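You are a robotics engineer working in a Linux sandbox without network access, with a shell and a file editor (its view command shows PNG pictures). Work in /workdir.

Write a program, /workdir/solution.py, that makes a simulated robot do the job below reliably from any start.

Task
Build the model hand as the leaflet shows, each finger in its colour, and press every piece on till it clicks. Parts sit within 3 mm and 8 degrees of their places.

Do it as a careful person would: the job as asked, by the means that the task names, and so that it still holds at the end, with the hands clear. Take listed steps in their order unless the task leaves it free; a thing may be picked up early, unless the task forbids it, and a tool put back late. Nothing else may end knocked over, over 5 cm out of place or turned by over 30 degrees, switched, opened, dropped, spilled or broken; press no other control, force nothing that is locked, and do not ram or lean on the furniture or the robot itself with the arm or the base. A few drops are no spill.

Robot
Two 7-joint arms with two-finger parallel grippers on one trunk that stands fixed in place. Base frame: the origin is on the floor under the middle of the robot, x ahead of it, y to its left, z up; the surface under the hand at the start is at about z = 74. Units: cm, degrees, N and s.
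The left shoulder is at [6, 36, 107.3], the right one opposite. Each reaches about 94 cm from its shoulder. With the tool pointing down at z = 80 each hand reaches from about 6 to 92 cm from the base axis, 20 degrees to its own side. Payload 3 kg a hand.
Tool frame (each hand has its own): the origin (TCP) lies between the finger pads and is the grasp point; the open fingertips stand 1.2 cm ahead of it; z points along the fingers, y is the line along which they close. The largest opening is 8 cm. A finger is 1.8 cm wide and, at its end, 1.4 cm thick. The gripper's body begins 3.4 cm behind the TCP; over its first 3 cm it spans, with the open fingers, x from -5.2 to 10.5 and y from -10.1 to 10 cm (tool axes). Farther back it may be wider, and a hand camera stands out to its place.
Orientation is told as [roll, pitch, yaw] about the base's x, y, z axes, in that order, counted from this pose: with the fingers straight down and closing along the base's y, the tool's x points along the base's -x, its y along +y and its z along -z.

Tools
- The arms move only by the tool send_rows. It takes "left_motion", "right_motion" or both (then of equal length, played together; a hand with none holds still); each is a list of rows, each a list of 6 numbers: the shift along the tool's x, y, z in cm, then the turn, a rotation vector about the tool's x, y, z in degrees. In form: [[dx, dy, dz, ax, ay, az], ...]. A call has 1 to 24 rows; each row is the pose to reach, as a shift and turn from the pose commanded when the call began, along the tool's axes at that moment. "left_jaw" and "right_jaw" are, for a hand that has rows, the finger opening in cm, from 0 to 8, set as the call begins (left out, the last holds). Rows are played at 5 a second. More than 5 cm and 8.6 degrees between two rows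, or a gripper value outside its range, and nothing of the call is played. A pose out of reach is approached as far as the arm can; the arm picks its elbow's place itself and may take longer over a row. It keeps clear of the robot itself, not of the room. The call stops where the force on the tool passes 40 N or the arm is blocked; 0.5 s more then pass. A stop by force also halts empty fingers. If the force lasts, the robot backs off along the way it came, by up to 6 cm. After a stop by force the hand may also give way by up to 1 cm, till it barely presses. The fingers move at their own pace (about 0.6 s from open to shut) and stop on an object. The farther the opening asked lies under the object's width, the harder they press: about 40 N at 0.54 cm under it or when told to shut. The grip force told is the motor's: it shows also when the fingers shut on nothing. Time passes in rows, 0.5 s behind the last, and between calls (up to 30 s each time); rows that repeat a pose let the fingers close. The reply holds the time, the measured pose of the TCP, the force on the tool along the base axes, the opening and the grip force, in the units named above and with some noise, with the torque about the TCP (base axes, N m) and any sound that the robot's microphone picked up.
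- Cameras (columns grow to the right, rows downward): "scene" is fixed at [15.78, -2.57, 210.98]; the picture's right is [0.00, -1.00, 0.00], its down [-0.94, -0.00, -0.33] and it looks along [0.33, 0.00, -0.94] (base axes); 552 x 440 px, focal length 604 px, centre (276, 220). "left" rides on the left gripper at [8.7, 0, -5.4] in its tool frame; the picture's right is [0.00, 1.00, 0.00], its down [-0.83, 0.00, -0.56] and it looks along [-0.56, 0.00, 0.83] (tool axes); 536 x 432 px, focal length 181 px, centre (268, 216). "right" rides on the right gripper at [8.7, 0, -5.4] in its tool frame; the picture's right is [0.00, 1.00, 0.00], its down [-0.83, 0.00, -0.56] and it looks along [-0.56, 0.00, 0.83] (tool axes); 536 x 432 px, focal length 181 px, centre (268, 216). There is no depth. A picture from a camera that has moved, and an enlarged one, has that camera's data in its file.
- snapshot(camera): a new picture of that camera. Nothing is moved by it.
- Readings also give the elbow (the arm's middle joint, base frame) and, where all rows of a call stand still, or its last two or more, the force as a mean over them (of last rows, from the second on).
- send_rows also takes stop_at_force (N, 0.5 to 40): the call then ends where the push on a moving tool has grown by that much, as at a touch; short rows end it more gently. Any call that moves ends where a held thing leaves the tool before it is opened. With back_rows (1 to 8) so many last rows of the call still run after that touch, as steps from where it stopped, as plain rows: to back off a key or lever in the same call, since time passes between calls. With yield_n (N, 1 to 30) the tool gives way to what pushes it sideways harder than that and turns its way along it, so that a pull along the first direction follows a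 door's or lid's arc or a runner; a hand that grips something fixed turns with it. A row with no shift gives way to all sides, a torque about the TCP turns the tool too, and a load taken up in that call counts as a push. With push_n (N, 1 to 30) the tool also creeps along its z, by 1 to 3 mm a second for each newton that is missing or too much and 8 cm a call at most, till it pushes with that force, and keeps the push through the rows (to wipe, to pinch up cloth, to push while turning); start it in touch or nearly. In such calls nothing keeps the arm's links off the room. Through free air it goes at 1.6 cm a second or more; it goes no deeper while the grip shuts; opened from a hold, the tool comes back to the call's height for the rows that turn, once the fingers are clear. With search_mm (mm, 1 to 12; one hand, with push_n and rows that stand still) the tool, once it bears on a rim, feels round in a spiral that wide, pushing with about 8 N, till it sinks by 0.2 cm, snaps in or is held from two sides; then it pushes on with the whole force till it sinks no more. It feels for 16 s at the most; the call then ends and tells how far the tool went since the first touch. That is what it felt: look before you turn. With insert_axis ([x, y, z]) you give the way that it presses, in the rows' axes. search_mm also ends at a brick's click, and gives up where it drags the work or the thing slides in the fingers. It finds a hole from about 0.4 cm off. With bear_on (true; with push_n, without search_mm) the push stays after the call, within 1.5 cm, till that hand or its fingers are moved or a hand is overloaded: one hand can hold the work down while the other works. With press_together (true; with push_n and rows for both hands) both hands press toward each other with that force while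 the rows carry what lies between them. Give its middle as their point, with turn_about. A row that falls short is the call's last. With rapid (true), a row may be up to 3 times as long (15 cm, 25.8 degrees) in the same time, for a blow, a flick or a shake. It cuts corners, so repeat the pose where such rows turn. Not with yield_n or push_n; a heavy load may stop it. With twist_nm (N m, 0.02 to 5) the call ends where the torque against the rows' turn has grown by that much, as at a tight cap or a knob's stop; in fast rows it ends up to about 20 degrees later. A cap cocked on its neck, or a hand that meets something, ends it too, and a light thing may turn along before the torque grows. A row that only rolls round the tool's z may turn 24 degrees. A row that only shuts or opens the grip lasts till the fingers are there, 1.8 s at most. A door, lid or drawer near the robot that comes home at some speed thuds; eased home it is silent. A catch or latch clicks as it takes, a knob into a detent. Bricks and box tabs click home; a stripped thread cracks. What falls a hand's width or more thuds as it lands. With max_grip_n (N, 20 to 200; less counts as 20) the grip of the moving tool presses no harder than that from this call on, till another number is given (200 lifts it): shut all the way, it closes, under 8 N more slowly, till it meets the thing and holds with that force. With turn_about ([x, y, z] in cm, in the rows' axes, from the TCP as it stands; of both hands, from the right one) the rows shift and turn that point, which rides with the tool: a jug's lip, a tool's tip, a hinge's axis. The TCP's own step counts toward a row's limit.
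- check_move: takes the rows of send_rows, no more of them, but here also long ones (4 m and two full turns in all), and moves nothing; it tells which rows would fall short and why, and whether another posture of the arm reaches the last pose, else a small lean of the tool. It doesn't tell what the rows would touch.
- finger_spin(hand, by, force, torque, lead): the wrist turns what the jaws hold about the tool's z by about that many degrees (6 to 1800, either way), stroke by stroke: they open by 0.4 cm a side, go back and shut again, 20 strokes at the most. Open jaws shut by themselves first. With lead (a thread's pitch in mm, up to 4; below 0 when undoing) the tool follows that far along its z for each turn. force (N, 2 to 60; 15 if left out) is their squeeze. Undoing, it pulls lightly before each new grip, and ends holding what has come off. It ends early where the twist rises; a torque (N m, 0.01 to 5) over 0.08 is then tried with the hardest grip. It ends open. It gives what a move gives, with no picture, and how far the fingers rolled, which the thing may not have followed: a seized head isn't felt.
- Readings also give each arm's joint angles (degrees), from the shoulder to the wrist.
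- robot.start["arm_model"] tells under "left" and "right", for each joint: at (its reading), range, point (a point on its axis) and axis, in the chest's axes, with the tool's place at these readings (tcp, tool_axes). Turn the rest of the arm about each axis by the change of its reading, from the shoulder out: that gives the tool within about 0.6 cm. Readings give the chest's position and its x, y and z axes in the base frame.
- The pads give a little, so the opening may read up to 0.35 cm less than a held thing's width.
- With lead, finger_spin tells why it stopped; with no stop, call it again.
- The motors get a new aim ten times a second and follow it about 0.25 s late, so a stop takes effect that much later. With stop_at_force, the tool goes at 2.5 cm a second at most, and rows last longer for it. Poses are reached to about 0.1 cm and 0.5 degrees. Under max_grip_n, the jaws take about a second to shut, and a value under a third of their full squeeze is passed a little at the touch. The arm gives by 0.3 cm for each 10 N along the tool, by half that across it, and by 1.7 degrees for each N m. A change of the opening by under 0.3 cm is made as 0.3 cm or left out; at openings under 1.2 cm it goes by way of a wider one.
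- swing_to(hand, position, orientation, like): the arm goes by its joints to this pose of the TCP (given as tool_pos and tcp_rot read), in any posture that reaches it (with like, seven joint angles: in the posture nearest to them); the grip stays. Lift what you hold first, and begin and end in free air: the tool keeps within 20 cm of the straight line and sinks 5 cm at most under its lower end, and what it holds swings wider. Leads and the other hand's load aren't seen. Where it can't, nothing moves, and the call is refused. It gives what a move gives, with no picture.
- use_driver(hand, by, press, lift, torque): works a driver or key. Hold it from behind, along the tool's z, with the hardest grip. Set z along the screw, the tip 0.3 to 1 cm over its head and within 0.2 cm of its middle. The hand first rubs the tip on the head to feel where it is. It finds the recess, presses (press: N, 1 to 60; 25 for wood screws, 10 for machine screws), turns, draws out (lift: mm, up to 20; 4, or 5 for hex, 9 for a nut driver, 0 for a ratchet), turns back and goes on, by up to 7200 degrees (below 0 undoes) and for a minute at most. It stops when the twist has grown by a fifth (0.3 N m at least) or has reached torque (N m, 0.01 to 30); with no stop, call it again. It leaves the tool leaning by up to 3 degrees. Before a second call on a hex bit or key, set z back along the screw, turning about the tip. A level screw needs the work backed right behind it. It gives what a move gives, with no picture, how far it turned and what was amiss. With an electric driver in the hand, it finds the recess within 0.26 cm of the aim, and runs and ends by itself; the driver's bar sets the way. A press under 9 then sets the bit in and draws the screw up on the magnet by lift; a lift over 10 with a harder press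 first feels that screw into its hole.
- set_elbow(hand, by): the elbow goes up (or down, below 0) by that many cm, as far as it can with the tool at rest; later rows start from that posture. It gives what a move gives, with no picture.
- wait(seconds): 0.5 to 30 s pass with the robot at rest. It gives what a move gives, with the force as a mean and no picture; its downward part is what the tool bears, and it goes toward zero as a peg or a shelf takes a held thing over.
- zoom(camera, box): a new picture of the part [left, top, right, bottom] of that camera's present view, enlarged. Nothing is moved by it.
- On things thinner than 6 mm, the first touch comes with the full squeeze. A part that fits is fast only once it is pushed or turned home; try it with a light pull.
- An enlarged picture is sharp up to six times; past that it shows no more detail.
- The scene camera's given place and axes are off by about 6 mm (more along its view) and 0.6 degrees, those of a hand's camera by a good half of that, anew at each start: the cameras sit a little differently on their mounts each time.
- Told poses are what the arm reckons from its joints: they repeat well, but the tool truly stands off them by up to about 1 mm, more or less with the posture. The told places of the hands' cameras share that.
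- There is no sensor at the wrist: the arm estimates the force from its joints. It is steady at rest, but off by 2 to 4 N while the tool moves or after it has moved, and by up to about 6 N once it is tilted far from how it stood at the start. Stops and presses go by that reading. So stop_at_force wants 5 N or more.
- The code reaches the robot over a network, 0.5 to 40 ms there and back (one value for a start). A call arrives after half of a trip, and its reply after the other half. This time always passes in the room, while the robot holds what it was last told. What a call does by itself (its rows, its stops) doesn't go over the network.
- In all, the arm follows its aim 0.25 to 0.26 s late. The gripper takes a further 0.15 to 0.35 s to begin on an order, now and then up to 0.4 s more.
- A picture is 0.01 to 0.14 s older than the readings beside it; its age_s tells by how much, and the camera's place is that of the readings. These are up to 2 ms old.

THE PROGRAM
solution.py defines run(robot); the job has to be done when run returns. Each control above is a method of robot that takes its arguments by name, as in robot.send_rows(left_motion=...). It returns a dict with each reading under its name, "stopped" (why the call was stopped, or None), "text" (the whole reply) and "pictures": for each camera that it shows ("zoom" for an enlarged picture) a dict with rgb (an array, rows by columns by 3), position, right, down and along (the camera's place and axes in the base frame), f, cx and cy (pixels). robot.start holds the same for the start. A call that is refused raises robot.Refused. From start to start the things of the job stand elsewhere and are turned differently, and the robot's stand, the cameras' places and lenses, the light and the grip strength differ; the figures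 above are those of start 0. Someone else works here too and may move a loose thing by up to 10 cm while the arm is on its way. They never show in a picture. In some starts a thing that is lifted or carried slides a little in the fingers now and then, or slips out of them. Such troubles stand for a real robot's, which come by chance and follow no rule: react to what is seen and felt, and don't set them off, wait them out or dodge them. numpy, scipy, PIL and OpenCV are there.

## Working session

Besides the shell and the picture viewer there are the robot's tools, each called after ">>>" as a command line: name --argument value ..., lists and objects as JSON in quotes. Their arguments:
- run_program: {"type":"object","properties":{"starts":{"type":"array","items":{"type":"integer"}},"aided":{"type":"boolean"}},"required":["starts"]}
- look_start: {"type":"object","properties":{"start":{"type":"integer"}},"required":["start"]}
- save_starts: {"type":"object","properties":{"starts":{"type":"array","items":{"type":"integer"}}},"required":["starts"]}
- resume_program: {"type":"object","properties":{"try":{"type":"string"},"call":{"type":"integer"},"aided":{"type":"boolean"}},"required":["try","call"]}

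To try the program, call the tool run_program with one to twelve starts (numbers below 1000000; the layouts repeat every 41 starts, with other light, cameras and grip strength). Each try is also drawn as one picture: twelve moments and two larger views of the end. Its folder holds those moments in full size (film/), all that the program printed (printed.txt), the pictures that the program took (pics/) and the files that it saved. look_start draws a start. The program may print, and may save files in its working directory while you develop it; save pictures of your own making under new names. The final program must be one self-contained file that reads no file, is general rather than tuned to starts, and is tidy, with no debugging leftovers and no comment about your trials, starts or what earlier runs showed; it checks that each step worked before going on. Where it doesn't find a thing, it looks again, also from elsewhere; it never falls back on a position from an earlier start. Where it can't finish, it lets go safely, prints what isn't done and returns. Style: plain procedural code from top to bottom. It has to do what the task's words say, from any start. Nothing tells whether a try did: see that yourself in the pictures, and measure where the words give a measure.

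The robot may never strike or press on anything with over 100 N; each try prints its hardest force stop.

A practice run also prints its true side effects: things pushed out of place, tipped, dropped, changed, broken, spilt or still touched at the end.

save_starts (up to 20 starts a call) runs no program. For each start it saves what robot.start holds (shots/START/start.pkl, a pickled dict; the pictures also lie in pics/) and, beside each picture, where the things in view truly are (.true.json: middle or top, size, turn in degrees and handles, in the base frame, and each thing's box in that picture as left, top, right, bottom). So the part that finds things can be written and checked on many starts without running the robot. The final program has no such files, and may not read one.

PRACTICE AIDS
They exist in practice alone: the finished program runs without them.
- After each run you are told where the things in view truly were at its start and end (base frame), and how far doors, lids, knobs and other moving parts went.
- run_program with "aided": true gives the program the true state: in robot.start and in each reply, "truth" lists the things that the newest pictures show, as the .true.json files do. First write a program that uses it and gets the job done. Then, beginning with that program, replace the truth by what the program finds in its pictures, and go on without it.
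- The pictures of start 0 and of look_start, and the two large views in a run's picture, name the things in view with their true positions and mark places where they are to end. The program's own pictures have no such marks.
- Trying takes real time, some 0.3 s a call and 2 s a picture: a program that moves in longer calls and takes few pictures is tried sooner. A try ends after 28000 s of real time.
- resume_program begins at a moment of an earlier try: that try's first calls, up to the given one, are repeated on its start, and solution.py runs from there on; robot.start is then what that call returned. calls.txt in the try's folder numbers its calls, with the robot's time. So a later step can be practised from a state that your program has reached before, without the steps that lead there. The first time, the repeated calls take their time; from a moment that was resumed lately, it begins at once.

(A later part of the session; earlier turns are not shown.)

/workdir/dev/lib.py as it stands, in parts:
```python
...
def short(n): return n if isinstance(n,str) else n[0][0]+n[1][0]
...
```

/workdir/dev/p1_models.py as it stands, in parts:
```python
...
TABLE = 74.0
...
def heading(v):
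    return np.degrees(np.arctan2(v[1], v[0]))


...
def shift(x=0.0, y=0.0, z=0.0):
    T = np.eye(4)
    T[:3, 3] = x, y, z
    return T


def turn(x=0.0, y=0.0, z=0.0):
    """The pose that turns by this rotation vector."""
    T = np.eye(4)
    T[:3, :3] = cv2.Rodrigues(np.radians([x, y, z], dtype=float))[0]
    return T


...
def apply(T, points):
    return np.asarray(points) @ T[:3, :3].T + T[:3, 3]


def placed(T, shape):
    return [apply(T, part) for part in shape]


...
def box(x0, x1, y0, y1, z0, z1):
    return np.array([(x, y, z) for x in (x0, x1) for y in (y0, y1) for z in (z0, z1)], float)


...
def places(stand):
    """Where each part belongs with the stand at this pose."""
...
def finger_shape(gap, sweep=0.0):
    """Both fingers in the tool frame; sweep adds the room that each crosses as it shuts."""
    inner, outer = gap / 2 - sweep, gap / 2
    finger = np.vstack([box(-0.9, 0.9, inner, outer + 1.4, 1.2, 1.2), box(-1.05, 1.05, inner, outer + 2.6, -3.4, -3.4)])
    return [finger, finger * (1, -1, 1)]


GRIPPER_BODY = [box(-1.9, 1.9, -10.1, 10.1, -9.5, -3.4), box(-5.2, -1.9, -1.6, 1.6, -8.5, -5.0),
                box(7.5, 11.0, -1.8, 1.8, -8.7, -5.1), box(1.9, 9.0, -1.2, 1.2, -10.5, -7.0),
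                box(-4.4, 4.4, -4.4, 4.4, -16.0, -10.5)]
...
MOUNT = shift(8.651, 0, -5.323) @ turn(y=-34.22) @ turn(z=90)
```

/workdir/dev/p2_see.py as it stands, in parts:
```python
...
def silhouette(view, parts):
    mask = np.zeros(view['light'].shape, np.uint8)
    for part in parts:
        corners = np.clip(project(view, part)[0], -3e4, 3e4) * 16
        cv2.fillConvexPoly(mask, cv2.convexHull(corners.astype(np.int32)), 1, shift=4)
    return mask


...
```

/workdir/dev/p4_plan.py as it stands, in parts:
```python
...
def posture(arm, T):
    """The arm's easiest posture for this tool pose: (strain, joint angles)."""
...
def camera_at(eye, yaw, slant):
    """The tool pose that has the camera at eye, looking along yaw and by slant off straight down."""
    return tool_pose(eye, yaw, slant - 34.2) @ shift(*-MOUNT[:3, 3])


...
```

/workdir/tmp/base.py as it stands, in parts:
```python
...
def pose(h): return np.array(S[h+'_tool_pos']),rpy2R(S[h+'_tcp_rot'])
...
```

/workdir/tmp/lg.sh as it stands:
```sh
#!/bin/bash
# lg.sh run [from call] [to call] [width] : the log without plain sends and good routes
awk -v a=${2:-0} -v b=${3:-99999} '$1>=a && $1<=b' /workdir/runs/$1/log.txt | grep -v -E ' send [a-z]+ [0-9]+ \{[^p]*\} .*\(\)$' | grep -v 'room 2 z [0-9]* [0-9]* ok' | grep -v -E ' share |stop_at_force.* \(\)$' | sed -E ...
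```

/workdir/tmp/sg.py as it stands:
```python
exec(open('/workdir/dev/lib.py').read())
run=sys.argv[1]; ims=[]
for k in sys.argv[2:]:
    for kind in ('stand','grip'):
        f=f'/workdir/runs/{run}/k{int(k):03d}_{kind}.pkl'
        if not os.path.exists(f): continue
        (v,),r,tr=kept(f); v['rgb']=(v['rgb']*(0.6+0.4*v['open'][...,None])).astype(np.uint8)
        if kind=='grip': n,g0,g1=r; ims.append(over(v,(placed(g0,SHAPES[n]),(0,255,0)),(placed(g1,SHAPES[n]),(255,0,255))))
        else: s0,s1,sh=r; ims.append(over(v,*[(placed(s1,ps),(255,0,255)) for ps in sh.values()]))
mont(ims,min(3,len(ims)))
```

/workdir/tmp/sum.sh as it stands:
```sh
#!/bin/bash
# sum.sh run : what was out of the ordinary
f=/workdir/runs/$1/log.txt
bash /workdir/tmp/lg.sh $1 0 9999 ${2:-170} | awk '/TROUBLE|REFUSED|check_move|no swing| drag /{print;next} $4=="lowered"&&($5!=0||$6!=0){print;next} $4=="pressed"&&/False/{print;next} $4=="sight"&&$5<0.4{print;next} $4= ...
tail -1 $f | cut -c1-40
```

>>> run_program --starts '[127,133,130,147,138,150,160,156,154]' --aided true

```text
start 127: the program ran to its end; ended at 1004 s after 720 calls; force stops 0; side effects: none; picture: runs/041_start127/film.png
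truly, at the start (base frame, cm): wrist stand middle [65.1, -10.7, 77.8], turned -95.0 degrees; printed palm middle [80.1, -13.5, 75.2], turned 64.0 degrees; red knuckle joint middle [80.4, 3.3, 75.0], turned 34.0 degrees; red finger tip middle [61.0, 18.4, 74.9], turned -138.0 degrees; orange knuckle joint middle [51.0, -8.0, 74.9], turned 151.0 degrees; orange finger joint middle [65.9, -43.8, 74.9], turned 46.0 degrees; orange finger tip middle [52.9, 18.7, 74.8], turned 9.0 degrees; yellow knuckle joint middle [56.0, -37.9, 75.8], turned -94.0 degrees; yellow finger joint middle [77.2, 23.5, 74.9], turned 165.0 degrees; yellow finger tip middle [68.5, -24.3, 74.8], turned -103.0 degrees; green knuckle joint middle [87.6, -22.5, 74.9], turned -56.0 degrees; green finger joint middle [56.1, 24.1, 74.9], turned -156.0 degrees; green finger tip middle [68.6, 14.3, 75.7], turned 48.0 degrees; blue knuckle joint middle [90.6, -28.2, 74.9], turned 43.0 degrees; blue finger joint middle [74.0, -15.2, 74.8], turned 171.0 degrees; blue finger tip middle [56.2, -7.9, 74.7], turned -50.0 degrees
truly, at the end (base frame, cm): wrist stand middle [47.9, 6.1, 77.8], turned 1.0 degrees; printed palm middle [46.2, 6.1, 85.0], turned 1.0 degrees; red knuckle joint middle [41.1, 6.1, 85.8], turned 97.0 degrees; red finger tip middle [41.1, 6.1, 88.3], turned 69.0 degrees; orange knuckle joint middle [44.5, 6.1, 90.8], turned -124.0 degrees; orange finger joint middle [44.4, 6.1, 93.7], turned 83.0 degrees; orange finger tip middle [44.4, 6.1, 95.6], turned 130.0 degrees; yellow knuckle joint middle [46.7, 6.1, 91.3], turned -96.0 degrees; yellow finger joint middle [46.7, 6.2, 94.6], turned 19.0 degrees; yellow finger tip middle [46.7, 6.2, 96.7], turned -89.0 degrees; green knuckle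 joint middle [49.1, 6.1, 90.8], turned -89.0 degrees; green finger joint middle [49.1, 6.1, 93.9], turned -94.0 degrees; green finger tip middle [49.1, 6.1, 95.8], turned -54.0 degrees; blue knuckle joint middle [51.4, 6.2, 89.8], turned -114.0 degrees; blue finger joint middle [51.4, 6.2, 92.3], turned -87.0 degrees; blue finger tip middle [51.4, 6.2, 93.9], turned -93.0 degrees
The model hand is built.

start 133: the program ran to its end; ended at 1219 s after 872 calls; force stops 0; side effects: none; picture: runs/041_start133/film.png
truly, at the start (base frame, cm): wrist stand middle [59.0, 1.5, 77.8], turned 151.0 degrees; printed palm middle [79.5, 0.0, 75.2], turned 64.0 degrees; red knuckle joint middle [77.1, 28.1, 75.0], turned 111.0 degrees; red finger tip middle [74.0, 3.0, 74.9], turned -50.0 degrees; orange knuckle joint middle [81.6, 23.0, 74.9], turned 76.0 degrees; orange finger joint middle [58.9, -21.0, 74.9], turned -96.0 degrees; orange finger tip middle [51.0, 13.5, 74.8], turned 9.0 degrees; yellow knuckle joint middle [90.9, -12.4, 74.9], turned -69.0 degrees; yellow finger joint middle [58.1, 13.5, 74.9], turned 82.0 degrees; yellow finger tip middle [44.3, -26.8, 74.8], turned -50.0 degrees; green knuckle joint middle [61.9, -11.1, 74.9], turned -115.0 degrees; green finger joint middle [67.1, 39.9, 74.9], turned -135.0 degrees; green finger tip middle [65.8, 32.2, 75.7], turned 58.0 degrees; blue knuckle joint middle [73.4, -4.6, 74.9], turned 147.0 degrees; blue finger joint middle [74.3, 9.0, 74.8], turned 66.0 degrees; blue finger tip middle [61.1, 39.9, 74.7], turned -25.0 degrees
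truly, at the end (base frame, cm): wrist stand middle [48.0, 0.0, 77.8], turned 0.0 degrees; printed palm middle [46.3, 0.0, 85.0], turned 0.0 degrees; red knuckle joint middle [41.2, 0.0, 85.8], turned 92.0 degrees; red finger tip middle [41.2, 0.0, 88.3], turned 19.0 degrees; orange knuckle joint middle [44.6, 0.0, 90.8], turned -84.0 degrees; orange finger joint middle [44.6, 0.0, 93.7], turned 84.0 degrees; orange finger tip middle [44.6, 0.0, 95.6], turned 123.0 degrees; yellow knuckle joint middle [46.9, 0.0, 91.3], turned -91.0 degrees; yellow finger joint middle [46.9, 0.0, 94.6], turned -93.0 degrees; yellow finger tip middle [46.9, 0.0, 96.7], turned -89.0 degrees; green knuckle joint middle [49.2, 0.0, 90.8], turned -87.0 degrees; green finger joint middle [49.2, -0.1, 93.9], turned -90.0 degrees; green finger tip middle [49.2, -0.1, 95.8], turned -54.0 degrees; blue knuckle joint middle [51.5, 0.0, 89.8], turned -87.0 degrees; blue finger joint middle [51.5, 0.0, 92.3], turned 24.0 degrees; blue finger tip middle [51.5, 0.0, 93.9], turned -91.0 degrees
red tip: the fingers met something on the way down
orange tip: it slipped out of the fingers
orange tip: it slipped out of the fingers
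The model hand is built.

start 130: the program ran to its end; ended at 1159 s after 829 calls; force stops 0; side effects: none; picture: runs/041_start130/film.png
truly, at the start (base frame, cm): wrist stand middle [70.5, -13.2, 77.8], turned -1.0 degrees; printed palm middle [81.1, -38.5, 75.5], turned 139.0 degrees; red knuckle joint middle [54.6, 5.7, 75.0], turned 149.0 degrees; red finger tip middle [65.3, 24.1, 75.8], turned -38.0 degrees; orange knuckle joint middle [67.0, 33.6, 74.9], turned -72.0 degrees; orange finger joint middle [65.2, -40.6, 74.9], turned 86.0 degrees; orange finger tip middle [75.0, 13.1, 74.8], turned 105.0 degrees; yellow knuckle joint middle [67.2, 0.0, 74.9], turned 93.0 degrees; yellow finger joint middle [55.6, 11.4, 74.9], turned 30.0 degrees; yellow finger tip middle [51.3, -27.5, 74.8], turned -45.0 degrees; green knuckle joint middle [54.9, -20.5, 75.0], turned -169.0 degrees; green finger joint middle [78.2, -4.5, 74.9], turned 89.0 degrees; green finger tip middle [68.7, 14.7, 75.7], turned 119.0 degrees; blue knuckle joint middle [56.7, 1.0, 74.9], turned -32.0 degrees; blue finger joint middle [49.4, -17.5, 74.8], turned 12.0 degrees; blue finger tip middle [76.3, 9.4, 74.7], turned 119.0 degrees
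truly, at the end (base frame, cm): wrist stand middle [38.8, 0.2, 77.8], turned -1.0 degrees; printed palm middle [37.1, 0.2, 85.0], turned -1.0 degrees; red knuckle joint middle [32.0, 0.3, 85.8], turned 109.0 degrees; red finger tip middle [32.0, 0.3, 88.3], turned 113.0 degrees; orange knuckle joint middle [35.4, 0.2, 90.8], turned -62.0 degrees; orange finger joint middle [35.4, 0.2, 93.7], turned 63.0 degrees; orange finger tip middle [35.4, 0.2, 95.6], turned 129.0 degrees; yellow knuckle joint middle [37.6, 0.2, 91.3], turned -70.0 degrees; yellow finger joint middle [37.6, 0.2, 94.6], turned -66.0 degrees; yellow finger tip middle [37.6, 0.1, 96.7], turned -107.0 degrees; green knuckle joint middle [40.0, 0.2, 90.8], turned 67.0 degrees; green finger joint middle [40.0, 0.1, 93.9], turned -103.0 degrees; green finger tip middle [40.0, 0.1, 95.8], turned -71.0 degrees; blue knuckle joint middle [42.2, 0.1, 89.8], turned 41.0 degrees; blue finger joint middle [42.2, 0.1, 92.3], turned -94.0 degrees; blue finger tip middle [42.2, 0.1, 93.9], turned -103.0 degrees
stand: the fingers shut without it
blue knuckle: it slipped out of the fingers
yellow tip: it slipped out of the fingers
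The model hand is built.

start 147: the program ran to its end; ended at 1206 s after 864 calls; force stops 0; side effects: none; picture: runs/041_start147/film.png
truly, at the start (base frame, cm): wrist stand middle [59.4, 10.1, 77.8], turned 178.0 degrees; printed palm middle [65.8, -5.9, 75.7], turned -94.0 degrees; red knuckle joint middle [57.7, 27.6, 75.9], turned 60.0 degrees; red finger tip middle [73.1, 15.0, 74.9], turned 179.0 degrees; orange knuckle joint middle [76.4, 20.7, 74.9], turned 105.0 degrees; orange finger joint middle [55.3, -4.1, 74.9], turned -8.0 degrees; orange finger tip middle [51.9, -2.8, 74.8], turned 167.0 degrees; yellow knuckle joint middle [86.7, -17.0, 74.9], turned -33.0 degrees; yellow finger joint middle [49.3, 8.3, 74.9], turned 137.0 degrees; yellow finger tip middle [73.9, 2.4, 74.8], turned -89.0 degrees; green knuckle joint middle [51.3, -19.0, 74.9], turned -179.0 degrees; green finger joint middle [74.4, 6.9, 74.9], turned 9.0 degrees; green finger tip middle [50.4, 29.7, 75.7], turned -42.0 degrees; blue knuckle joint middle [57.5, -29.1, 74.9], turned -85.0 degrees; blue finger joint middle [72.7, -22.2, 74.8], turned 96.0 degrees; blue finger tip middle [66.3, 27.7, 74.7], turned -24.0 degrees
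truly, at the end (base frame, cm): wrist stand middle [38.9, -6.0, 77.8], turned 0.0 degrees; printed palm middle [37.2, -6.0, 85.0], turned 0.0 degrees; red knuckle joint middle [32.1, -6.0, 85.8], turned 146.0 degrees; red finger tip middle [32.1, -6.0, 88.3], turned -103.0 degrees; orange knuckle joint middle [35.4, -6.0, 90.8], turned 118.0 degrees; orange finger joint middle [35.3, -6.0, 93.7], turned 46.0 degrees; orange finger tip middle [35.3, -6.0, 95.6], turned -90.0 degrees; yellow knuckle joint middle [37.7, -6.0, 91.3], turned -111.0 degrees; yellow finger joint middle [37.7, -6.1, 94.6], turned -70.0 degrees; yellow finger tip middle [37.7, -6.1, 96.7], turned -76.0 degrees; green knuckle joint middle [40.0, -6.0, 90.8], turned -105.0 degrees; green finger joint middle [40.0, -6.0, 93.9], turned -73.0 degrees; green finger tip middle [40.0, -6.0, 95.8], turned -74.0 degrees; blue knuckle joint middle [42.3, -6.0, 89.8], turned -62.0 degrees; blue finger joint middle [42.3, -6.0, 92.3], turned -108.0 degrees; blue finger tip middle [42.4, -6.0, 93.9], turned -132.0 degrees
red tip: it slipped out of the fingers
The model hand is built.

start 138: the program ran to its end; ended at 926 s after 666 calls; force stops 0; side effects: none; picture: runs/041_start138/film.png
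truly, at the start (base frame, cm): wrist stand middle [52.7, 3.0, 77.8], turned -118.0 degrees; printed palm middle [68.6, -7.7, 75.2], turned -111.0 degrees; red knuckle joint middle [53.5, -12.2, 75.0], turned 73.0 degrees; red finger tip middle [73.5, 23.5, 75.8], turned -134.0 degrees; orange knuckle joint middle [60.5, 23.8, 74.9], turned 115.0 degrees; orange finger joint middle [62.6, -23.2, 74.9], turned 154.0 degrees; orange finger tip middle [74.7, 29.2, 74.8], turned 93.0 degrees; yellow knuckle joint middle [76.7, -46.8, 74.9], turned -16.0 degrees; yellow finger joint middle [67.9, 21.3, 75.8], turned 43.0 degrees; yellow finger tip middle [62.3, -17.5, 74.8], turned -107.0 degrees; green knuckle joint middle [76.1, -2.8, 74.9], turned -4.0 degrees; green finger joint middle [83.0, -9.8, 74.9], turned -144.0 degrees; green finger tip middle [44.8, 17.7, 74.8], turned 122.0 degrees; blue knuckle joint middle [61.4, -10.8, 74.9], turned -16.0 degrees; blue finger joint middle [72.3, -21.0, 74.8], turned -55.0 degrees; blue finger tip middle [52.8, 14.8, 74.7], turned 42.0 degrees
truly, at the end (base frame, cm): wrist stand middle [48.0, 1.9, 77.8], turned 0.0 degrees; printed palm middle [46.3, 1.9, 85.0], turned 0.0 degrees; red knuckle joint middle [41.2, 1.9, 85.8], turned 89.0 degrees; red finger tip middle [41.2, 1.9, 88.3], turned 93.0 degrees; orange knuckle joint middle [44.5, 1.9, 90.8], turned -61.0 degrees; orange finger joint middle [44.5, 1.9, 93.7], turned -98.0 degrees; orange finger tip middle [44.5, 1.9, 95.6], turned 85.0 degrees; yellow knuckle joint middle [46.9, 1.9, 91.3], turned -90.0 degrees; yellow finger joint middle [46.9, 1.9, 94.6], turned -91.0 degrees; yellow finger tip middle [46.9, 1.9, 96.7], turned -88.0 degrees; green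 knuckle joint middle [49.2, 1.9, 90.8], turned -88.0 degrees; green finger joint middle [49.2, 1.9, 93.9], turned -100.0 degrees; green finger tip middle [49.2, 1.9, 95.8], turned -93.0 degrees; blue knuckle joint middle [51.5, 1.9, 89.8], turned -100.0 degrees; blue finger joint middle [51.5, 1.9, 92.3], turned -87.0 degrees; blue finger tip middle [51.5, 1.9, 93.9], turned -90.0 degrees
The model hand is built.

start 150: the program ran to its end; ended at 1022 s after 754 calls; force stops 0; side effects: none; picture: runs/041_start150/film.png
truly, at the start (base frame, cm): wrist stand middle [60.9, -12.7, 77.8], turned 83.0 degrees; printed palm middle [89.8, -27.9, 75.5], turned 94.0 degrees; red knuckle joint middle [76.6, 10.4, 75.0], turned 84.0 degrees; red finger tip middle [82.6, 6.5, 74.9], turned 156.0 degrees; orange knuckle joint middle [79.9, 18.0, 74.9], turned -66.0 degrees; orange finger joint middle [66.8, -38.0, 75.8], turned -15.0 degrees; orange finger tip middle [72.7, 0.1, 74.8], turned -12.0 degrees; yellow knuckle joint middle [72.7, -38.4, 74.9], turned -160.0 degrees; yellow finger joint middle [83.7, -3.7, 74.9], turned -113.0 degrees; yellow finger tip middle [74.3, -7.0, 74.8], turned 153.0 degrees; green knuckle joint middle [51.1, -25.9, 74.9], turned -128.0 degrees; green finger joint middle [73.0, -16.4, 74.9], turned 121.0 degrees; green finger tip middle [52.4, 21.5, 74.8], turned 47.0 degrees; blue knuckle joint middle [77.4, -42.4, 74.9], turned -174.0 degrees; blue finger joint middle [71.5, -45.5, 74.8], turned 54.0 degrees; blue finger tip middle [58.6, 8.2, 74.7], turned 49.0 degrees
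truly, at the end (base frame, cm): wrist stand middle [48.2, -6.0, 77.8], turned -1.0 degrees; printed palm middle [46.5, -6.0, 85.0], turned 0.0 degrees; red knuckle joint middle [41.4, -6.0, 85.8], turned 94.0 degrees; red finger tip middle [41.4, -6.0, 88.3], turned 129.0 degrees; orange knuckle joint middle [44.7, -6.0, 90.8], turned -65.0 degrees; orange finger joint middle [44.7, -6.0, 93.7], turned -86.0 degrees; orange finger tip middle [44.7, -6.0, 95.6], turned -86.0 degrees; yellow knuckle joint middle [47.0, -6.0, 91.3], turned -91.0 degrees; yellow finger joint middle [47.0, -6.0, 94.6], turned -87.0 degrees; yellow finger tip middle [47.0, -6.0, 96.7], turned -87.0 degrees; green knuckle joint middle [49.3, -6.1, 90.8], turned -88.0 degrees; green finger joint middle [49.3, -6.1, 93.9], turned -90.0 degrees; green finger tip middle [49.3, -6.0, 95.8], turned -92.0 degrees; blue knuckle joint middle [51.6, -6.1, 89.8], turned -89.0 degrees; blue finger joint middle [51.6, -6.1, 92.3], turned -85.0 degrees; blue finger tip middle [51.6, -6.1, 93.9], turned -76.0 degrees
red knuckle: it doesn't show in the fingers as it should
The model hand is built.

start 160: the program ran to its end; ended at 1060 s after 781 calls; force stops 0; side effects: none; picture: runs/041_start160/film.png
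truly, at the start (base frame, cm): wrist stand middle [51.8, -5.8, 77.8], turned 137.0 degrees; printed palm middle [87.8, -24.6, 78.7], turned -116.0 degrees; red knuckle joint middle [69.5, 3.6, 75.0], turned 79.0 degrees; red finger tip middle [69.5, -6.6, 74.9], turned 34.0 degrees; orange knuckle joint middle [75.7, 16.8, 74.9], turned 108.0 degrees; orange finger joint middle [67.9, -12.4, 74.9], turned -55.0 degrees; orange finger tip middle [59.5, 26.3, 75.7], turned 20.0 degrees; yellow knuckle joint middle [68.1, -38.7, 75.3], turned 74.0 degrees; yellow finger joint middle [79.1, -5.3, 74.9], turned -6.0 degrees; yellow finger tip middle [50.3, -26.6, 74.8], turned -12.0 degrees; green knuckle joint middle [64.8, -20.1, 75.0], turned 68.0 degrees; green finger joint middle [51.0, 24.5, 74.9], turned -59.0 degrees; green finger tip middle [78.3, 2.0, 74.8], turned -120.0 degrees; blue knuckle joint middle [48.7, -32.3, 74.9], turned -143.0 degrees; blue finger joint middle [57.1, -18.5, 74.8], turned 83.0 degrees; blue finger tip middle [71.5, 21.9, 74.7], turned -150.0 degrees
truly, at the end (base frame, cm): wrist stand middle [47.9, 0.1, 77.8], turned 0.0 degrees; printed palm middle [46.2, 0.1, 85.0], turned 0.0 degrees; red knuckle joint middle [41.1, 0.1, 85.8], turned 91.0 degrees; red finger tip middle [41.1, 0.1, 88.3], turned 88.0 degrees; orange knuckle joint middle [44.4, 0.1, 90.8], turned 174.0 degrees; orange finger joint middle [44.4, 0.1, 93.7], turned -88.0 degrees; orange finger tip middle [44.4, 0.1, 95.6], turned 93.0 degrees; yellow knuckle joint middle [46.7, 0.1, 91.3], turned -97.0 degrees; yellow finger joint middle [46.7, 0.2, 94.6], turned -127.0 degrees; yellow finger tip middle [46.7, 0.2, 96.7], turned -90.0 degrees; green knuckle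 joint middle [49.0, 0.1, 90.8], turned 59.0 degrees; green finger joint middle [49.0, 0.1, 93.9], turned -88.0 degrees; green finger tip middle [49.0, 0.1, 95.8], turned -115.0 degrees; blue knuckle joint middle [51.3, 0.1, 89.8], turned -50.0 degrees; blue finger joint middle [51.3, 0.1, 92.3], turned -83.0 degrees; blue finger tip middle [51.4, 0.1, 93.9], turned -91.0 degrees
orange knuckle: it slipped out of the fingers
blue knuckle: it slipped out of the fingers
The model hand is built.

start 156: the program ran to its end; ended at 1122 s after 806 calls; force stops 0; side effects: none; picture: runs/041_start156/film.png
truly, at the start (base frame, cm): wrist stand middle [55.5, -8.3, 77.8], turned 3.0 degrees; printed palm middle [79.6, -34.9, 75.2], turned 96.0 degrees; red knuckle joint middle [80.3, 0.9, 75.0], turned 82.0 degrees; red finger tip middle [77.2, 0.4, 74.9], turned 7.0 degrees; orange knuckle joint middle [62.0, 10.0, 74.9], turned 109.0 degrees; orange finger joint middle [72.8, -6.1, 74.9], turned -147.0 degrees; orange finger tip middle [70.9, 25.7, 75.7], turned 172.0 degrees; yellow knuckle joint middle [59.7, -20.6, 75.8], turned 21.0 degrees; yellow finger joint middle [63.8, 13.1, 74.9], turned -108.0 degrees; yellow finger tip middle [50.1, -20.6, 74.8], turned -10.0 degrees; green knuckle joint middle [67.7, -38.3, 74.9], turned -56.0 degrees; green finger joint middle [80.4, 34.5, 74.9], turned -117.0 degrees; green finger tip middle [51.0, 24.5, 74.8], turned -54.0 degrees; blue knuckle joint middle [83.3, -8.6, 74.9], turned 102.0 degrees; blue finger joint middle [55.3, 1.7, 74.8], turned 28.0 degrees; blue finger tip middle [55.5, 34.3, 74.7], turned -50.0 degrees
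truly, at the end (base frame, cm): wrist stand middle [40.1, -0.1, 77.8], turned -1.0 degrees; printed palm middle [38.4, -0.1, 85.0], turned -1.0 degrees; red knuckle joint middle [33.3, 0.0, 85.8], turned 71.0 degrees; red finger tip middle [33.3, 0.0, 88.3], turned 37.0 degrees; orange knuckle joint middle [36.6, 0.0, 90.8], turned -69.0 degrees; orange finger joint middle [36.6, 0.0, 93.7], turned 129.0 degrees; orange finger tip middle [36.6, 0.0, 95.6], turned 101.0 degrees; yellow knuckle joint middle [38.9, 0.0, 91.3], turned -105.0 degrees; yellow finger joint middle [39.0, 0.0, 94.6], turned -71.0 degrees; yellow finger tip middle [39.0, 0.0, 96.7], turned -105.0 degrees; green knuckle joint middle [41.2, -0.1, 90.8], turned -104.0 degrees; green finger joint middle [41.3, -0.1, 93.9], turned -77.0 degrees; green finger tip middle [41.3, -0.1, 95.8], turned -77.0 degrees; blue knuckle joint middle [43.5, -0.1, 89.8], turned -103.0 degrees; blue finger joint middle [43.5, -0.1, 92.3], turned -91.0 degrees; blue finger tip middle [43.5, -0.1, 93.9], turned -81.0 degrees
palm: the fingers shut without it
The model hand is built.

start 154: the program ran to its end; ended at 1209 s after 864 calls; force stops 0; side effects: none; picture: runs/041_start154/film.png
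truly, at the start (base frame, cm): wrist stand middle [38.9, 13.5, 77.8], turned -95.0 degrees; printed palm middle [87.8, -21.2, 75.6], turned 38.0 degrees; red knuckle joint middle [77.4, 25.6, 75.0], turned -109.0 degrees; red finger tip middle [49.8, 11.7, 74.9], turned 33.0 degrees; orange knuckle joint middle [72.4, 5.6, 74.9], turned -86.0 degrees; orange finger joint middle [58.4, -3.7, 74.9], turned 28.0 degrees; orange finger tip middle [73.8, 20.4, 74.8], turned 146.0 degrees; yellow knuckle joint middle [78.5, 0.2, 74.9], turned 177.0 degrees; yellow finger joint middle [79.0, 16.9, 74.9], turned -159.0 degrees; yellow finger tip middle [70.3, -17.3, 74.8], turned 112.0 degrees; green knuckle joint middle [72.6, -5.8, 74.9], turned 96.0 degrees; green finger joint middle [78.0, 4.2, 74.9], turned 110.0 degrees; green finger tip middle [52.3, -1.0, 74.8], turned 72.0 degrees; blue knuckle joint middle [71.4, -31.9, 74.9], turned 66.0 degrees; blue finger joint middle [64.9, -21.6, 75.4], turned -74.0 degrees; blue finger tip middle [62.1, 1.0, 74.7], turned -111.0 degrees
truly, at the end (base frame, cm): wrist stand middle [39.0, -2.0, 77.8], turned -1.0 degrees; printed palm middle [37.3, -2.0, 85.0], turned -1.0 degrees; red knuckle joint middle [32.2, -1.9, 85.8], turned 150.0 degrees; red finger tip middle [32.2, -1.9, 88.3], turned 63.0 degrees; orange knuckle joint middle [35.6, -2.0, 90.8], turned -67.0 degrees; orange finger joint middle [35.6, -2.0, 93.7], turned 53.0 degrees; orange finger tip middle [35.6, -2.1, 95.6], turned 124.0 degrees; yellow knuckle joint middle [37.8, -2.0, 91.3], turned 33.0 degrees; yellow finger joint middle [37.9, -2.0, 94.6], turned -30.0 degrees; yellow finger tip middle [37.9, -2.0, 96.7], turned -110.0 degrees;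 green knuckle joint middle [40.1, -2.0, 90.8], turned -71.0 degrees; green finger joint middle [40.1, -2.0, 93.9], turned -70.0 degrees; green finger tip middle [40.2, -2.0, 95.8], turned -101.0 degrees; blue knuckle joint middle [42.4, -2.0, 89.8], turned -104.0 degrees; blue finger joint middle [42.4, -2.1, 92.3], turned -103.0 degrees; blue finger tip middle [42.5, -2.1, 93.9], turned -76.0 degrees
red knuckle: it slipped out of the fingers
red knuckle: it slipped out of the fingers
yellow knuckle: it slipped out of the fingers
The model hand is built.
```

```bash
cd /workdir; for r in runs/041_*; do echo "== $r"; grep LEANS $r/log.txt | sed -E 's/ +/ /g; s/\[ /[/g' | cut -c1-200; grep ' lean ' $r/log.txt | awk '{if(m==""||$NF<m)m=$NF}END{print "min q",m}'; done; sed -E 's/aside\([a-z]+ /as(/g; s/stand:site//; s/ +/ /g' tmp/all1.txt | grep -E 'HIT|TROUBLE|GAVE|CRASH|NUDGE' | cut -c1-330; wc -l tmp/all1.txt
```

```text
== runs/041_start127
718 t1001 r1337 LEANS ([0.02 -0.01] [0.05 0.02] [0.1 -0.05] [0.13 -0.09]) true (([-0.05 0.06 0. ] [-0.05 0.12 0.05] [0.05 -0.02 -0. ] [0.05 0.04 0. ]) (47.90 6.10 77.80) 1.00)
min q 0.48
== runs/041_start130
827 t1157 r1504 LEANS ([0.15 0.09] [0.04 -0.03] [0.11 0.02] [0.07 0.06]) true (([0.05 -0.06 0. ] [-0.05 -0.12 0.05] [0.05 -0.08 -0. ] [-0.05 -0.04 0. ]) (38.80 0.20 77.80) -1.00)
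min q 0.56
== runs/041_start133
870 t1217 r1558 LEANS ([0.09 -0.13] [0.04 0. ] [0.1 -0.11] [0.08 -0.08]) true (([0.05 0. 0. ] [0.05 0. 0.05] [0.05 -0.1 -0. ] [0.05 0. 0. ]) (48.00 0.00 77.80) 0.00)
min q 0.53
== runs/041_start138
641 t894 r1195 LEANS ([0.14 0.14] [0.04 0.01] [0.07 0.05] [0.04 -0.03]) true (([0.05 0.1 0. ] [0.05 0. 0.05] [0.05 0. -0. ] [0.05 0. 0. ]) (48.00 1.90 77.80) 0.00)
664 t923 r1240 LEANS ([-0.05 -0.11] [0.02 -0. ] [0.07 0.05] [0.03 -0.03]) true (([-0.05 0. 0. ] [0.05 0. 0.05] [0.05 0. -0. ] [0.05 0. 0. ]) (48.00 1.90 77.80) 0.00)
min q 0.46
== runs/041_start147
838 t1166 r1505 LEANS ([0.17 0.12] [0.04 -0. ] [0.05 -0.02] [0.14 -0.03]) true (([0.05 0. 0. ] [-0.05 -0.1 0.05] [-0.05 0. -0. ] [0.05 0. 0. ]) (38.90 -6.00 77.80) 0.00)
862 t1204 r1547 LEANS ([-0.08 0.05] [0.03 0.01] [0.04 -0.03] [0.13 -0.03]) true (([-0.15 0. 0. ] [-0.05 -0.1 0.05] [-0.05 0. -0. ] [0.05 0. 0. ]) (38.90 -6.00 77.80) 0.00)
min q 0.47
== runs/041_start150
752 t1020 r1294 LEANS ([0.06 0.14] [0.05 0.11] [0.09 0.01] [0.04 0.02]) true (([-0.05 -0.06 0. ] [-0.05 -0.02 0.05] [-0.05 0.02 -0. ] [-0.05 -0.04 0. ]) (48.20 -6.00 77.80) -1.00)
min q 0.51
== runs/041_start154
862 t1206 r1621 LEANS ([0.17 0.01] [0.12 0.03] [0.1 0.11] [0.12 0.02]) true (([0.05 -0.16 0. ] [0.05 -0.02 0.05] [0.05 0.02 -0. ] [0.05 -0.04 0. ]) (39.00 -2.00 77.80) -1.00)
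min q 0.50
== runs/041_start156
770 t1076 r1436 LEANS ([0.18 -0.1 ] [0.12 0.09] [0.16 -0.03] [0.2 0.04]) true (([0.05 -0.06 0. ] [0.05 0.08 0.05] [0.05 0.02 -0. ] [0.05 0.06 0. ]) (40.10 -0.10 77.80) -1.00)
804 t1120 r1484 LEANS ([0.02 0.03] [0.13 0.09] [0.15 -0. ] [0.02 0.08]) true (([-0.05 0.04 0. ] [0.05 0.08 0.05] [0.05 0.02 -0. ] [-0.05 0.06 0. ]) (40.10 -0.10 77.80) -1.00)
min q 0.50
== runs/041_start160
779 t1058 r1389 LEANS ([0.11 -0. ] [0.07 0.14] [0.08 0.03] [0.1 -0. ]) true (([-0.05 0. 0. ] [-0.05 0.1 0.05] [-0.05 0. -0. ] [0.05 0. 0. ]) (47.90 0.10 77.80) 0.00)
min q 0.49
3 built 15 245s | [39. 0.] | palm:drag,handover | rt:sw,as(60) | ok:as(38) | yk:sw,as(85) | om:swL | gm:sw,sw | bm:cost430,as(36) | ot:as(79) | yt:sw | gt:sw | bt:sw | last check:NUDGE141,NUDGE139
5 built 15 174s | [42. 0.] | palm:drag,handover | rt:sw,as(92),sw,swL | ok:sw | bk:cost355,as(25),sw | bm:as(26) | ot:as(63) | gt:as(23) | bt:cost340,as(20) | last check:NUDGE139,sw
7 built 15 233s | [39. 0.] | palm:handover | rt:as(72),as(145) | yk:sw | ym:sw | gm:as(36) | ot:as(76) | bt:as(37) | last check:NUDGE141,NUDGE139
9 built 15 209s | [41. 0.] | palm:drag,handover | rk:as(62),sw | ok:as(23) | gk:sw,cost771,as(20),HIT finger -0.1 gk put_down/let_go/jaws | om:as(60) | gm:sw,SEAT500,as(22) | ot:SEAT175,as(71) | bt:as(23)
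11 built 0 46s | [39. -2.] | CRASH ingIO()): run(W)
14 built 15 132s | [42. 0.] | palm:handover,sw | gk:as(22) | bk:cost863,as(20) | om:sw,as(56) | ym:sw | bm:sw | ot:SEAT121 | yt:as(20) | bt:as(23) | last check:NUDGE139
16 built 15 135s | [39. 0.] | palm:drag,handover | rt:as(50),swL | ok:as(33) | gk:sw | bk:as(29) | om:sw | ot:as(70) | gt:as(27) | bt:as(37) | last check:NUDGE141,NUDGE139
19 built 15 105s | [39. 0.] | palm:drag,handover | rt:cost376,as(55) | ok:as(25),sw | om:as(79) | ot:as(69) | gt:HIT body -0.3 palm pick/travel/follow | last check:NUDGE141,NUDGE139
20 built 15 94s | [39. 8.] | palm:handover,SEAT101 | rk:as(78) | rt:as(69) | yk:HIT arms -0.2 line_up/travel/follow | bk:swL | om:as(70),swL | ym:sw | ot:as(77),swL | yt:sw | last check:sw
21 built 15 99s | [39. 0.] | palm:drag,handover | rt:sw | yk:cost343,as(52) | om:as(74) | ym:as(27) | gm:sw,as(31) | ot:sw,as(71) | bt:sw | last check:NUDGE141,NUDGE139
22 built 15 74s | [42. 0.] | rt:sw,as(44) | gk:as(14) | ym:as(15) | ot:as(66) | yt:sw | gt:as(22) | bt:as(24) | last check:NUDGE139,sw
30 built 15 66s | [ 39. -10.] | rk:HIT body -0.1 palm pick/travel/follow | bk:cost422,SEAT492,as(33) | ym:sw,sw | ot:as(63) | yt:swL
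44 tmp/all1.txt
```

```bash
cd /workdir; for r in 133 130 147 150 156 154; do echo "== $r"; bash tmp/sum.sh 041_start$r 150 | grep -v ' sight \| lowered '; done
```

```text
== 133
58 t106 r215 drag ([80.15 1.53 77.89] [80.15 4.53 77.89] (155 -30) 4)
202 t297 r415 TROUBLE (red tip) the fingers met something on the way down
356 t512 r677 plan (yellow knuckle) 641.14 (right (-159 -35) 3.26)
606 t863 r1111 swing right 0.02 (5 3 ([21 -10 -16 130 -3 60 -102] [5 -10 0 130 0 60 -105] [5 -10 0 130 0 60 -32] [54 41 3 80 -25 87 -34]))
627 t897 r1142 TROUBLE (orange tip) it slipped out of the fingers
672 t959 r1216 TROUBLE (orange tip) it slipped out of the fingers
723 t1022 r1300 grip (orange tip) 0.38 16 [0.04 -0. -0.06] [-0. 0.31 0. ] ((ot [44.7 -0.03 97.84] 2 0 err [-0. 0.07 -0.06] 123.00 1))
872 t1220 r1559 send right 8 {} [ 53.97 
== 130
40 t65 r126 TROUBLE stand the fingers shut without it
330 t479 r625 TROUBLE (blue knuckle) it slipped out of the fingers
658 t932 r1220 TROUBLE (yellow tip) it slipped out of the fingers
829 t1159 r1506 send right 8 {} [ 54.   
== 147
194 t290 r389 TROUBLE (red tip) it slipped out of the fingers
330 t456 r582 grip (orange knuckle) 0.57 16 [0.02 0. 0.03] [-0.01 -1.1 0.01] ((ok [35.44 -5.99 92.92] 120 1 err [0.14 0.01 0.02] 117.00 1))
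864 t1206 r1548 send right 7 {} [ 53.98 
== 150
53 t74 r139 drag ([89.55 -26.25 77.89] [83.55 -41.25 77.89] (-173 -30) 19)
162 t230 r301 grip (red knuckle) 0.00 16 [0. 0. 0.] [0. 0. -0.] ((rk [41.28 -6.14 87.99] 29 0 err [-0.22 -0.14 -0.01] 96.00 1))
162 t230 r301 TROUBLE (red knuckle) it doesn't show in the fingers as it should
754 t1022 r1296 send right 7 {} [ 54.04 
== 156
68 t113 r226 TROUBLE palm the fingers shut without it
302 t428 r591 plan (yellow knuckle) 332.71 (right (-39 -35) 4.64)
331 t468 r641 pressed (yellow knuckle) (168 55) [-0.01 -0.02 0.58] False
806 t1122 r1485 send right 8 {} [ 54.11 
== 154
53 t104 r233 drag ([89.2 -19.84 77.89] [83.2 -31.84 77.89] (-169 -30) 13)
131 t218 r355 TROUBLE (red knuckle) it slipped out of the fingers
197 t303 r467 TROUBLE (red knuckle) it slipped out of the fingers
338 t504 r716 plan (yellow knuckle) 645.54 (right (147 -35) 6.20)
350 t525 r736 TROUBLE (yellow knuckle) it slipped out of the fingers
864 t1209 r1623 send right 8 {} [ 53.94 
```

```bash
cd /workdir; grep -A14 '^11 built' tmp/all1.txt | head -3; grep -v '^[0-9]' tmp/all1.txt | cut -c1-200; bash tmp/lg.sh 041_start150 150 200 230; python tmp/sg.py 041_start150 162
```

```text
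11 built 0 46s | stand:site[39. -2.] | CRASH ingIO()): run(W)
                                                                            ~~~^^^
  File "sol", line 1834, in run
                                                                            ~~~^^^
  File "sol", line 1834, in run
  File "sol", line 1812, in do_step
  File "sol", line 1753, in add_part
  File "sol", line 1552, in fetch
  File "sol", line 1532, in drag_palm
  File "sol", line 1099, in send
  File "/workdir/tmp/fake.py", line 83, in send_rows
    h='left' if 'left_motion' in kw else 'right'; rows=np.array([[0]*6]+kw[h+'_motion']); assert len(rows)<=25
                                                                                                 ^^^^^^^^^^^^^
AssertionError
 | drag
150 t208 r278 picked (red knuckle) 0.04 2.00 2.20
151 t209 r279 seat (red knuckle) 28.35 (-174 -70)
151 t209 r280 route left roll -99 room 0 z None 1 [-51 -54 114 133 -66 24 -32]
151 t209 r281 route left roll 261 room 0 z None 1 [-22 -54 53 139 31 35 114]
151 t209 r281 swing left 1.50 (13 31 ([19 10 -14 135 4 35 -127] [5 10 0 135 0 35 -124] [5 10 0 135 0 35 -32] [21 10 -15 135 5 35 -35]))
153 t215 r285 swung [5 10 0 135 0 35 -124] [4 10 0 135 0 35 -124] [0.16 0.25]
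154 t218 r288 swung [5 10 0 135 0 35 -32] [8 10 -3 135 1 35 -33] [0.17 0.32]
155 t219 r289 swung [21 10 -15 135 5 35 -35] [20 10 -14 135 4 35 -35] [0.13 0.18]
158 t227 r297 sight 0.32 [0.06 -0. -0.02] [0. 0. 0.] ((stand [48.07 -6.13 77.78] 0 0 err [-0.13 -0.13 -0.02] -1.00 0))
162 t230 r301 sight 0.49 [-0.12 0.11 -0.14] [-0.04 -0. 0.01] ((stand [47.89 -6.02 77.66] 0 0 err [-0.31 -0.02 -0.14] -1.00 0))
162 t230 r301 grip (red knuckle) 0.00 16 [0. 0. 0.] [0. 0. -0.] ((rk [41.28 -6.14 87.99] 29 0 err [-0.22 -0.14 -0.01] 96.00 1))
162 t230 r301 TROUBLE (red knuckle) it doesn't show in the fingers as it should
162 t230 r301 measure_grip:1485 < line_up:1664 < press_on:1708 < add_part:1756 < do_step:1812
164 t233 r307 aside (red knuckle) 56.74 ([56.55 32.71 75.64] (-75 20))
164 t233 r308 route left roll 100 room 1.30 z 96 2 [46 40 -42 129 82 43 -136]
170 t247 r320 send left 1 {stop_at_force:8} [56.59 32.72 75.62] off [0.05 0.44] 2.00 [46 41 -43 128 83 44 -136] ( touch1
172 t249 r323 route left roll -106 room 0 z None 1 [69 -40 -58 145 -48 53 -138]
172 t249 r324 route left roll 254 room 0 z None 1 [21 -25 -13 123 -2 69 113]
172 t249 r324 swing left 1.50 (14 9 ([68 22 -61 134 30 40 -151] [5 10 0 135 0 35 -130] [5 10 0 135 0 35 -170] [6 10 -1 135 0 35 -170]))
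174 t256 r328 swung [5 10 0 135 0 35 -130] [4 10 0 135 0 35 -130] [0.11 0.37]
175 t257 r329 swung [5 10 0 135 0 35 -170] [0 10 5 135 -2 35 -169] [0.11 0.22]
176 t258 r330 swung [6 10 -1 135 0 35 -170] [4 10 0 135 0 35 -170] [0.15 0.22]
198 t272 r369 surveyed {near:26.75 left:53.50 right:-67.75} ((leaflet [86.5 2. 77.8] 0 0) (long board [68.37 13.47 77.8 ] 90 0) (short board [63.28 -30.34 77.8 ] 91 0) (rack [81.79 -29.65 77.8 ] 86 0) (rt [82.44 6.42 74.97] 157 90
198 t272 r370 plan (red knuckle) 34.83 (left (-74 20) 3.60)
```

View /workdir/tmp/a.png

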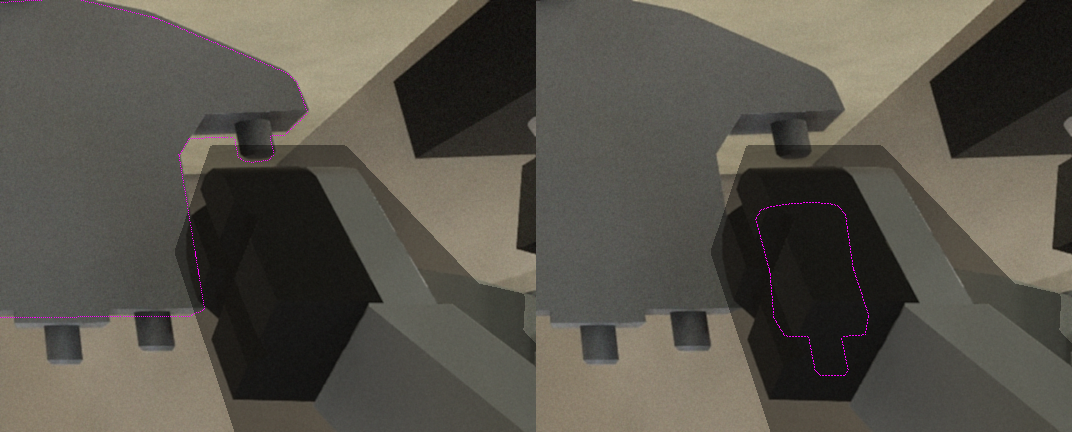

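```bash
cd /workdir; cat > tmp/e.py <<'E'
exec(open('/workdir/dev/lib.py').read())
arm={'side':1,'shoulder':np.array([6,36,107.3])}
def cover(pose,point):
    lens=pose@MOUNT; v={'eye':lens[:3,3],'axes':lens[:3,:3].T,'f':181,'centre':np.array([268,216.]),'light':np.zeros((432,536))}
    g=silhouette(v,placed(pose,finger_shape(8)+GRIPPER_BODY[:1])); t=silhouette(v,[box(-2.5,2.5,-1,1,-3.5,3.5)+point])
    return (g*t).sum()/t.sum()
point=np.array([45,0,92.])
for h in (4,16):
  for slant in (62,68,74,80):
    eye=point+(0,27,h); print(h,slant,[round(cover(camera_at(eye,-90+off,slant),point),2) for off in (0,6,12,18,24,30,36)])
for X,Y in ((39,0),(48,0),(39,10),(48,10),(39,-10)):
  for name in (('red','knuckle'),('orange','tip'),('blue','tip')):
    point=apply(places(shift(X,Y,TABLE))[name],(0,0,2.3)); out=[]
    for yaw in (-18,0,18):
      for fw in (-3.5,3.5):
        eye=point+apply(turn(z=yaw),(fw,27,4))
        c=lambda opts:min((1.5*abs(off)+posture(arm,camera_at(eye,heading(point-eye)+off,sl))[0],off) for off,sl in opts)
        old=c([(o,62) for o in range(-36,37,12)]); new=c([(o,62 if abs(o)<13 else 76) for o in range(-36,37,12)])
        out.append('%.0f@%d/%.0f@%d'%(*old,*new))
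    print(X,Y,short(name),' '.join(out))
E
python tmp/e.py
```

```text
4 62 [np.float64(0.0), np.float64(0.0), np.float64(0.0), np.float64(0.25), np.float64(0.62), np.float64(0.43), np.float64(0.08)]
4 68 [np.float64(0.0), np.float64(0.0), np.float64(0.0), np.float64(0.11), np.float64(0.28), np.float64(0.15), np.float64(0.0)]
4 74 [np.float64(0.0), np.float64(0.0), np.float64(0.0), np.float64(0.0), np.float64(0.0), np.float64(0.0), np.float64(0.0)]
4 80 [np.float64(0.0), np.float64(0.0), np.float64(0.0), np.float64(0.0), np.float64(0.0), np.float64(0.0), np.float64(0.0)]
16 62 [np.float64(0.0), np.float64(0.0), np.float64(0.0), np.float64(0.0), np.float64(0.0), np.float64(0.0), np.float64(0.0)]
16 68 [np.float64(0.0), np.float64(0.0), np.float64(0.0), np.float64(0.0), np.float64(0.0), np.float64(0.0), np.float64(0.0)]
16 74 [np.float64(0.0), np.float64(0.0), np.float64(0.0), np.float64(0.0), np.float64(0.0), np.float64(0.0), np.float64(0.0)]
16 80 [np.float64(0.0), np.float64(0.0), np.float64(0.0), np.float64(0.0), np.float64(0.0), np.float64(0.0), np.float64(0.0)]
39 0 rk 125@0/125@0 46@0/43@-24 182@36/228@24 143@0/143@0 inf@-36/inf@-36 180@36/inf@-36
39 0 ot 65@0/65@-24 8@0/8@0 170@0/170@0 86@0/86@0 inf@-36/inf@-36 214@-24/209@-36
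39 0 bt 5@0/5@0 28@0/28@0 92@0/92@0 10@0/10@0 194@12/178@36 110@0/110@0
48 0 rk 42@12/42@12 6@0/6@0 103@0/103@0 29@0/29@0 123@24/143@12 119@12/119@12
48 0 ot 9@0/9@0 32@0/32@0 60@0/60@0 6@0/6@0 147@0/147@0 78@0/78@0
48 0 bt 17@0/17@0 5@0/5@0 8@0/8@0 52@24/54@12 67@0/67@0 8@0/8@0
39 10 rk 161@0/148@-24 66@0/56@-24 inf@-36/268@36 186@0/173@-24 inf@-36/inf@-36 inf@-36/inf@-36
39 10 ot 83@0/62@-24 6@0/6@0 197@-12/187@-24 103@0/85@-24 inf@-36/inf@-36 inf@-36/206@-24
39 10 bt 7@0/7@0 7@0/7@0 112@0/112@0 19@0/19@0 inf@-36/inf@-36 133@0/133@0
48 10 rk 28@0/28@0 8@0/8@0 136@0/136@0 57@0/52@-24 180@36/227@24 159@12/159@12
48 10 ot 8@0/8@0 20@0/20@0 77@0/77@0 6@0/6@0 182@0/182@0 98@0/98@0
48 10 bt 32@0/32@0 7@0/7@0 6@0/6@0 27@0/27@0 97@0/97@0 13@0/13@0
39 -10 rk 60@0/60@0 24@0/24@0 108@24/117@12 79@0/79@0 95@0/95@0 112@24/115@12
39 -10 ot 19@0/19@0 13@0/13@0 106@0/106@0 33@0/33@0 157@0/157@0 119@0/119@0
39 -10 bt 8@0/8@0 14@0/14@0 37@0/37@0 8@0/8@0 100@0/100@0 52@0/52@0
```

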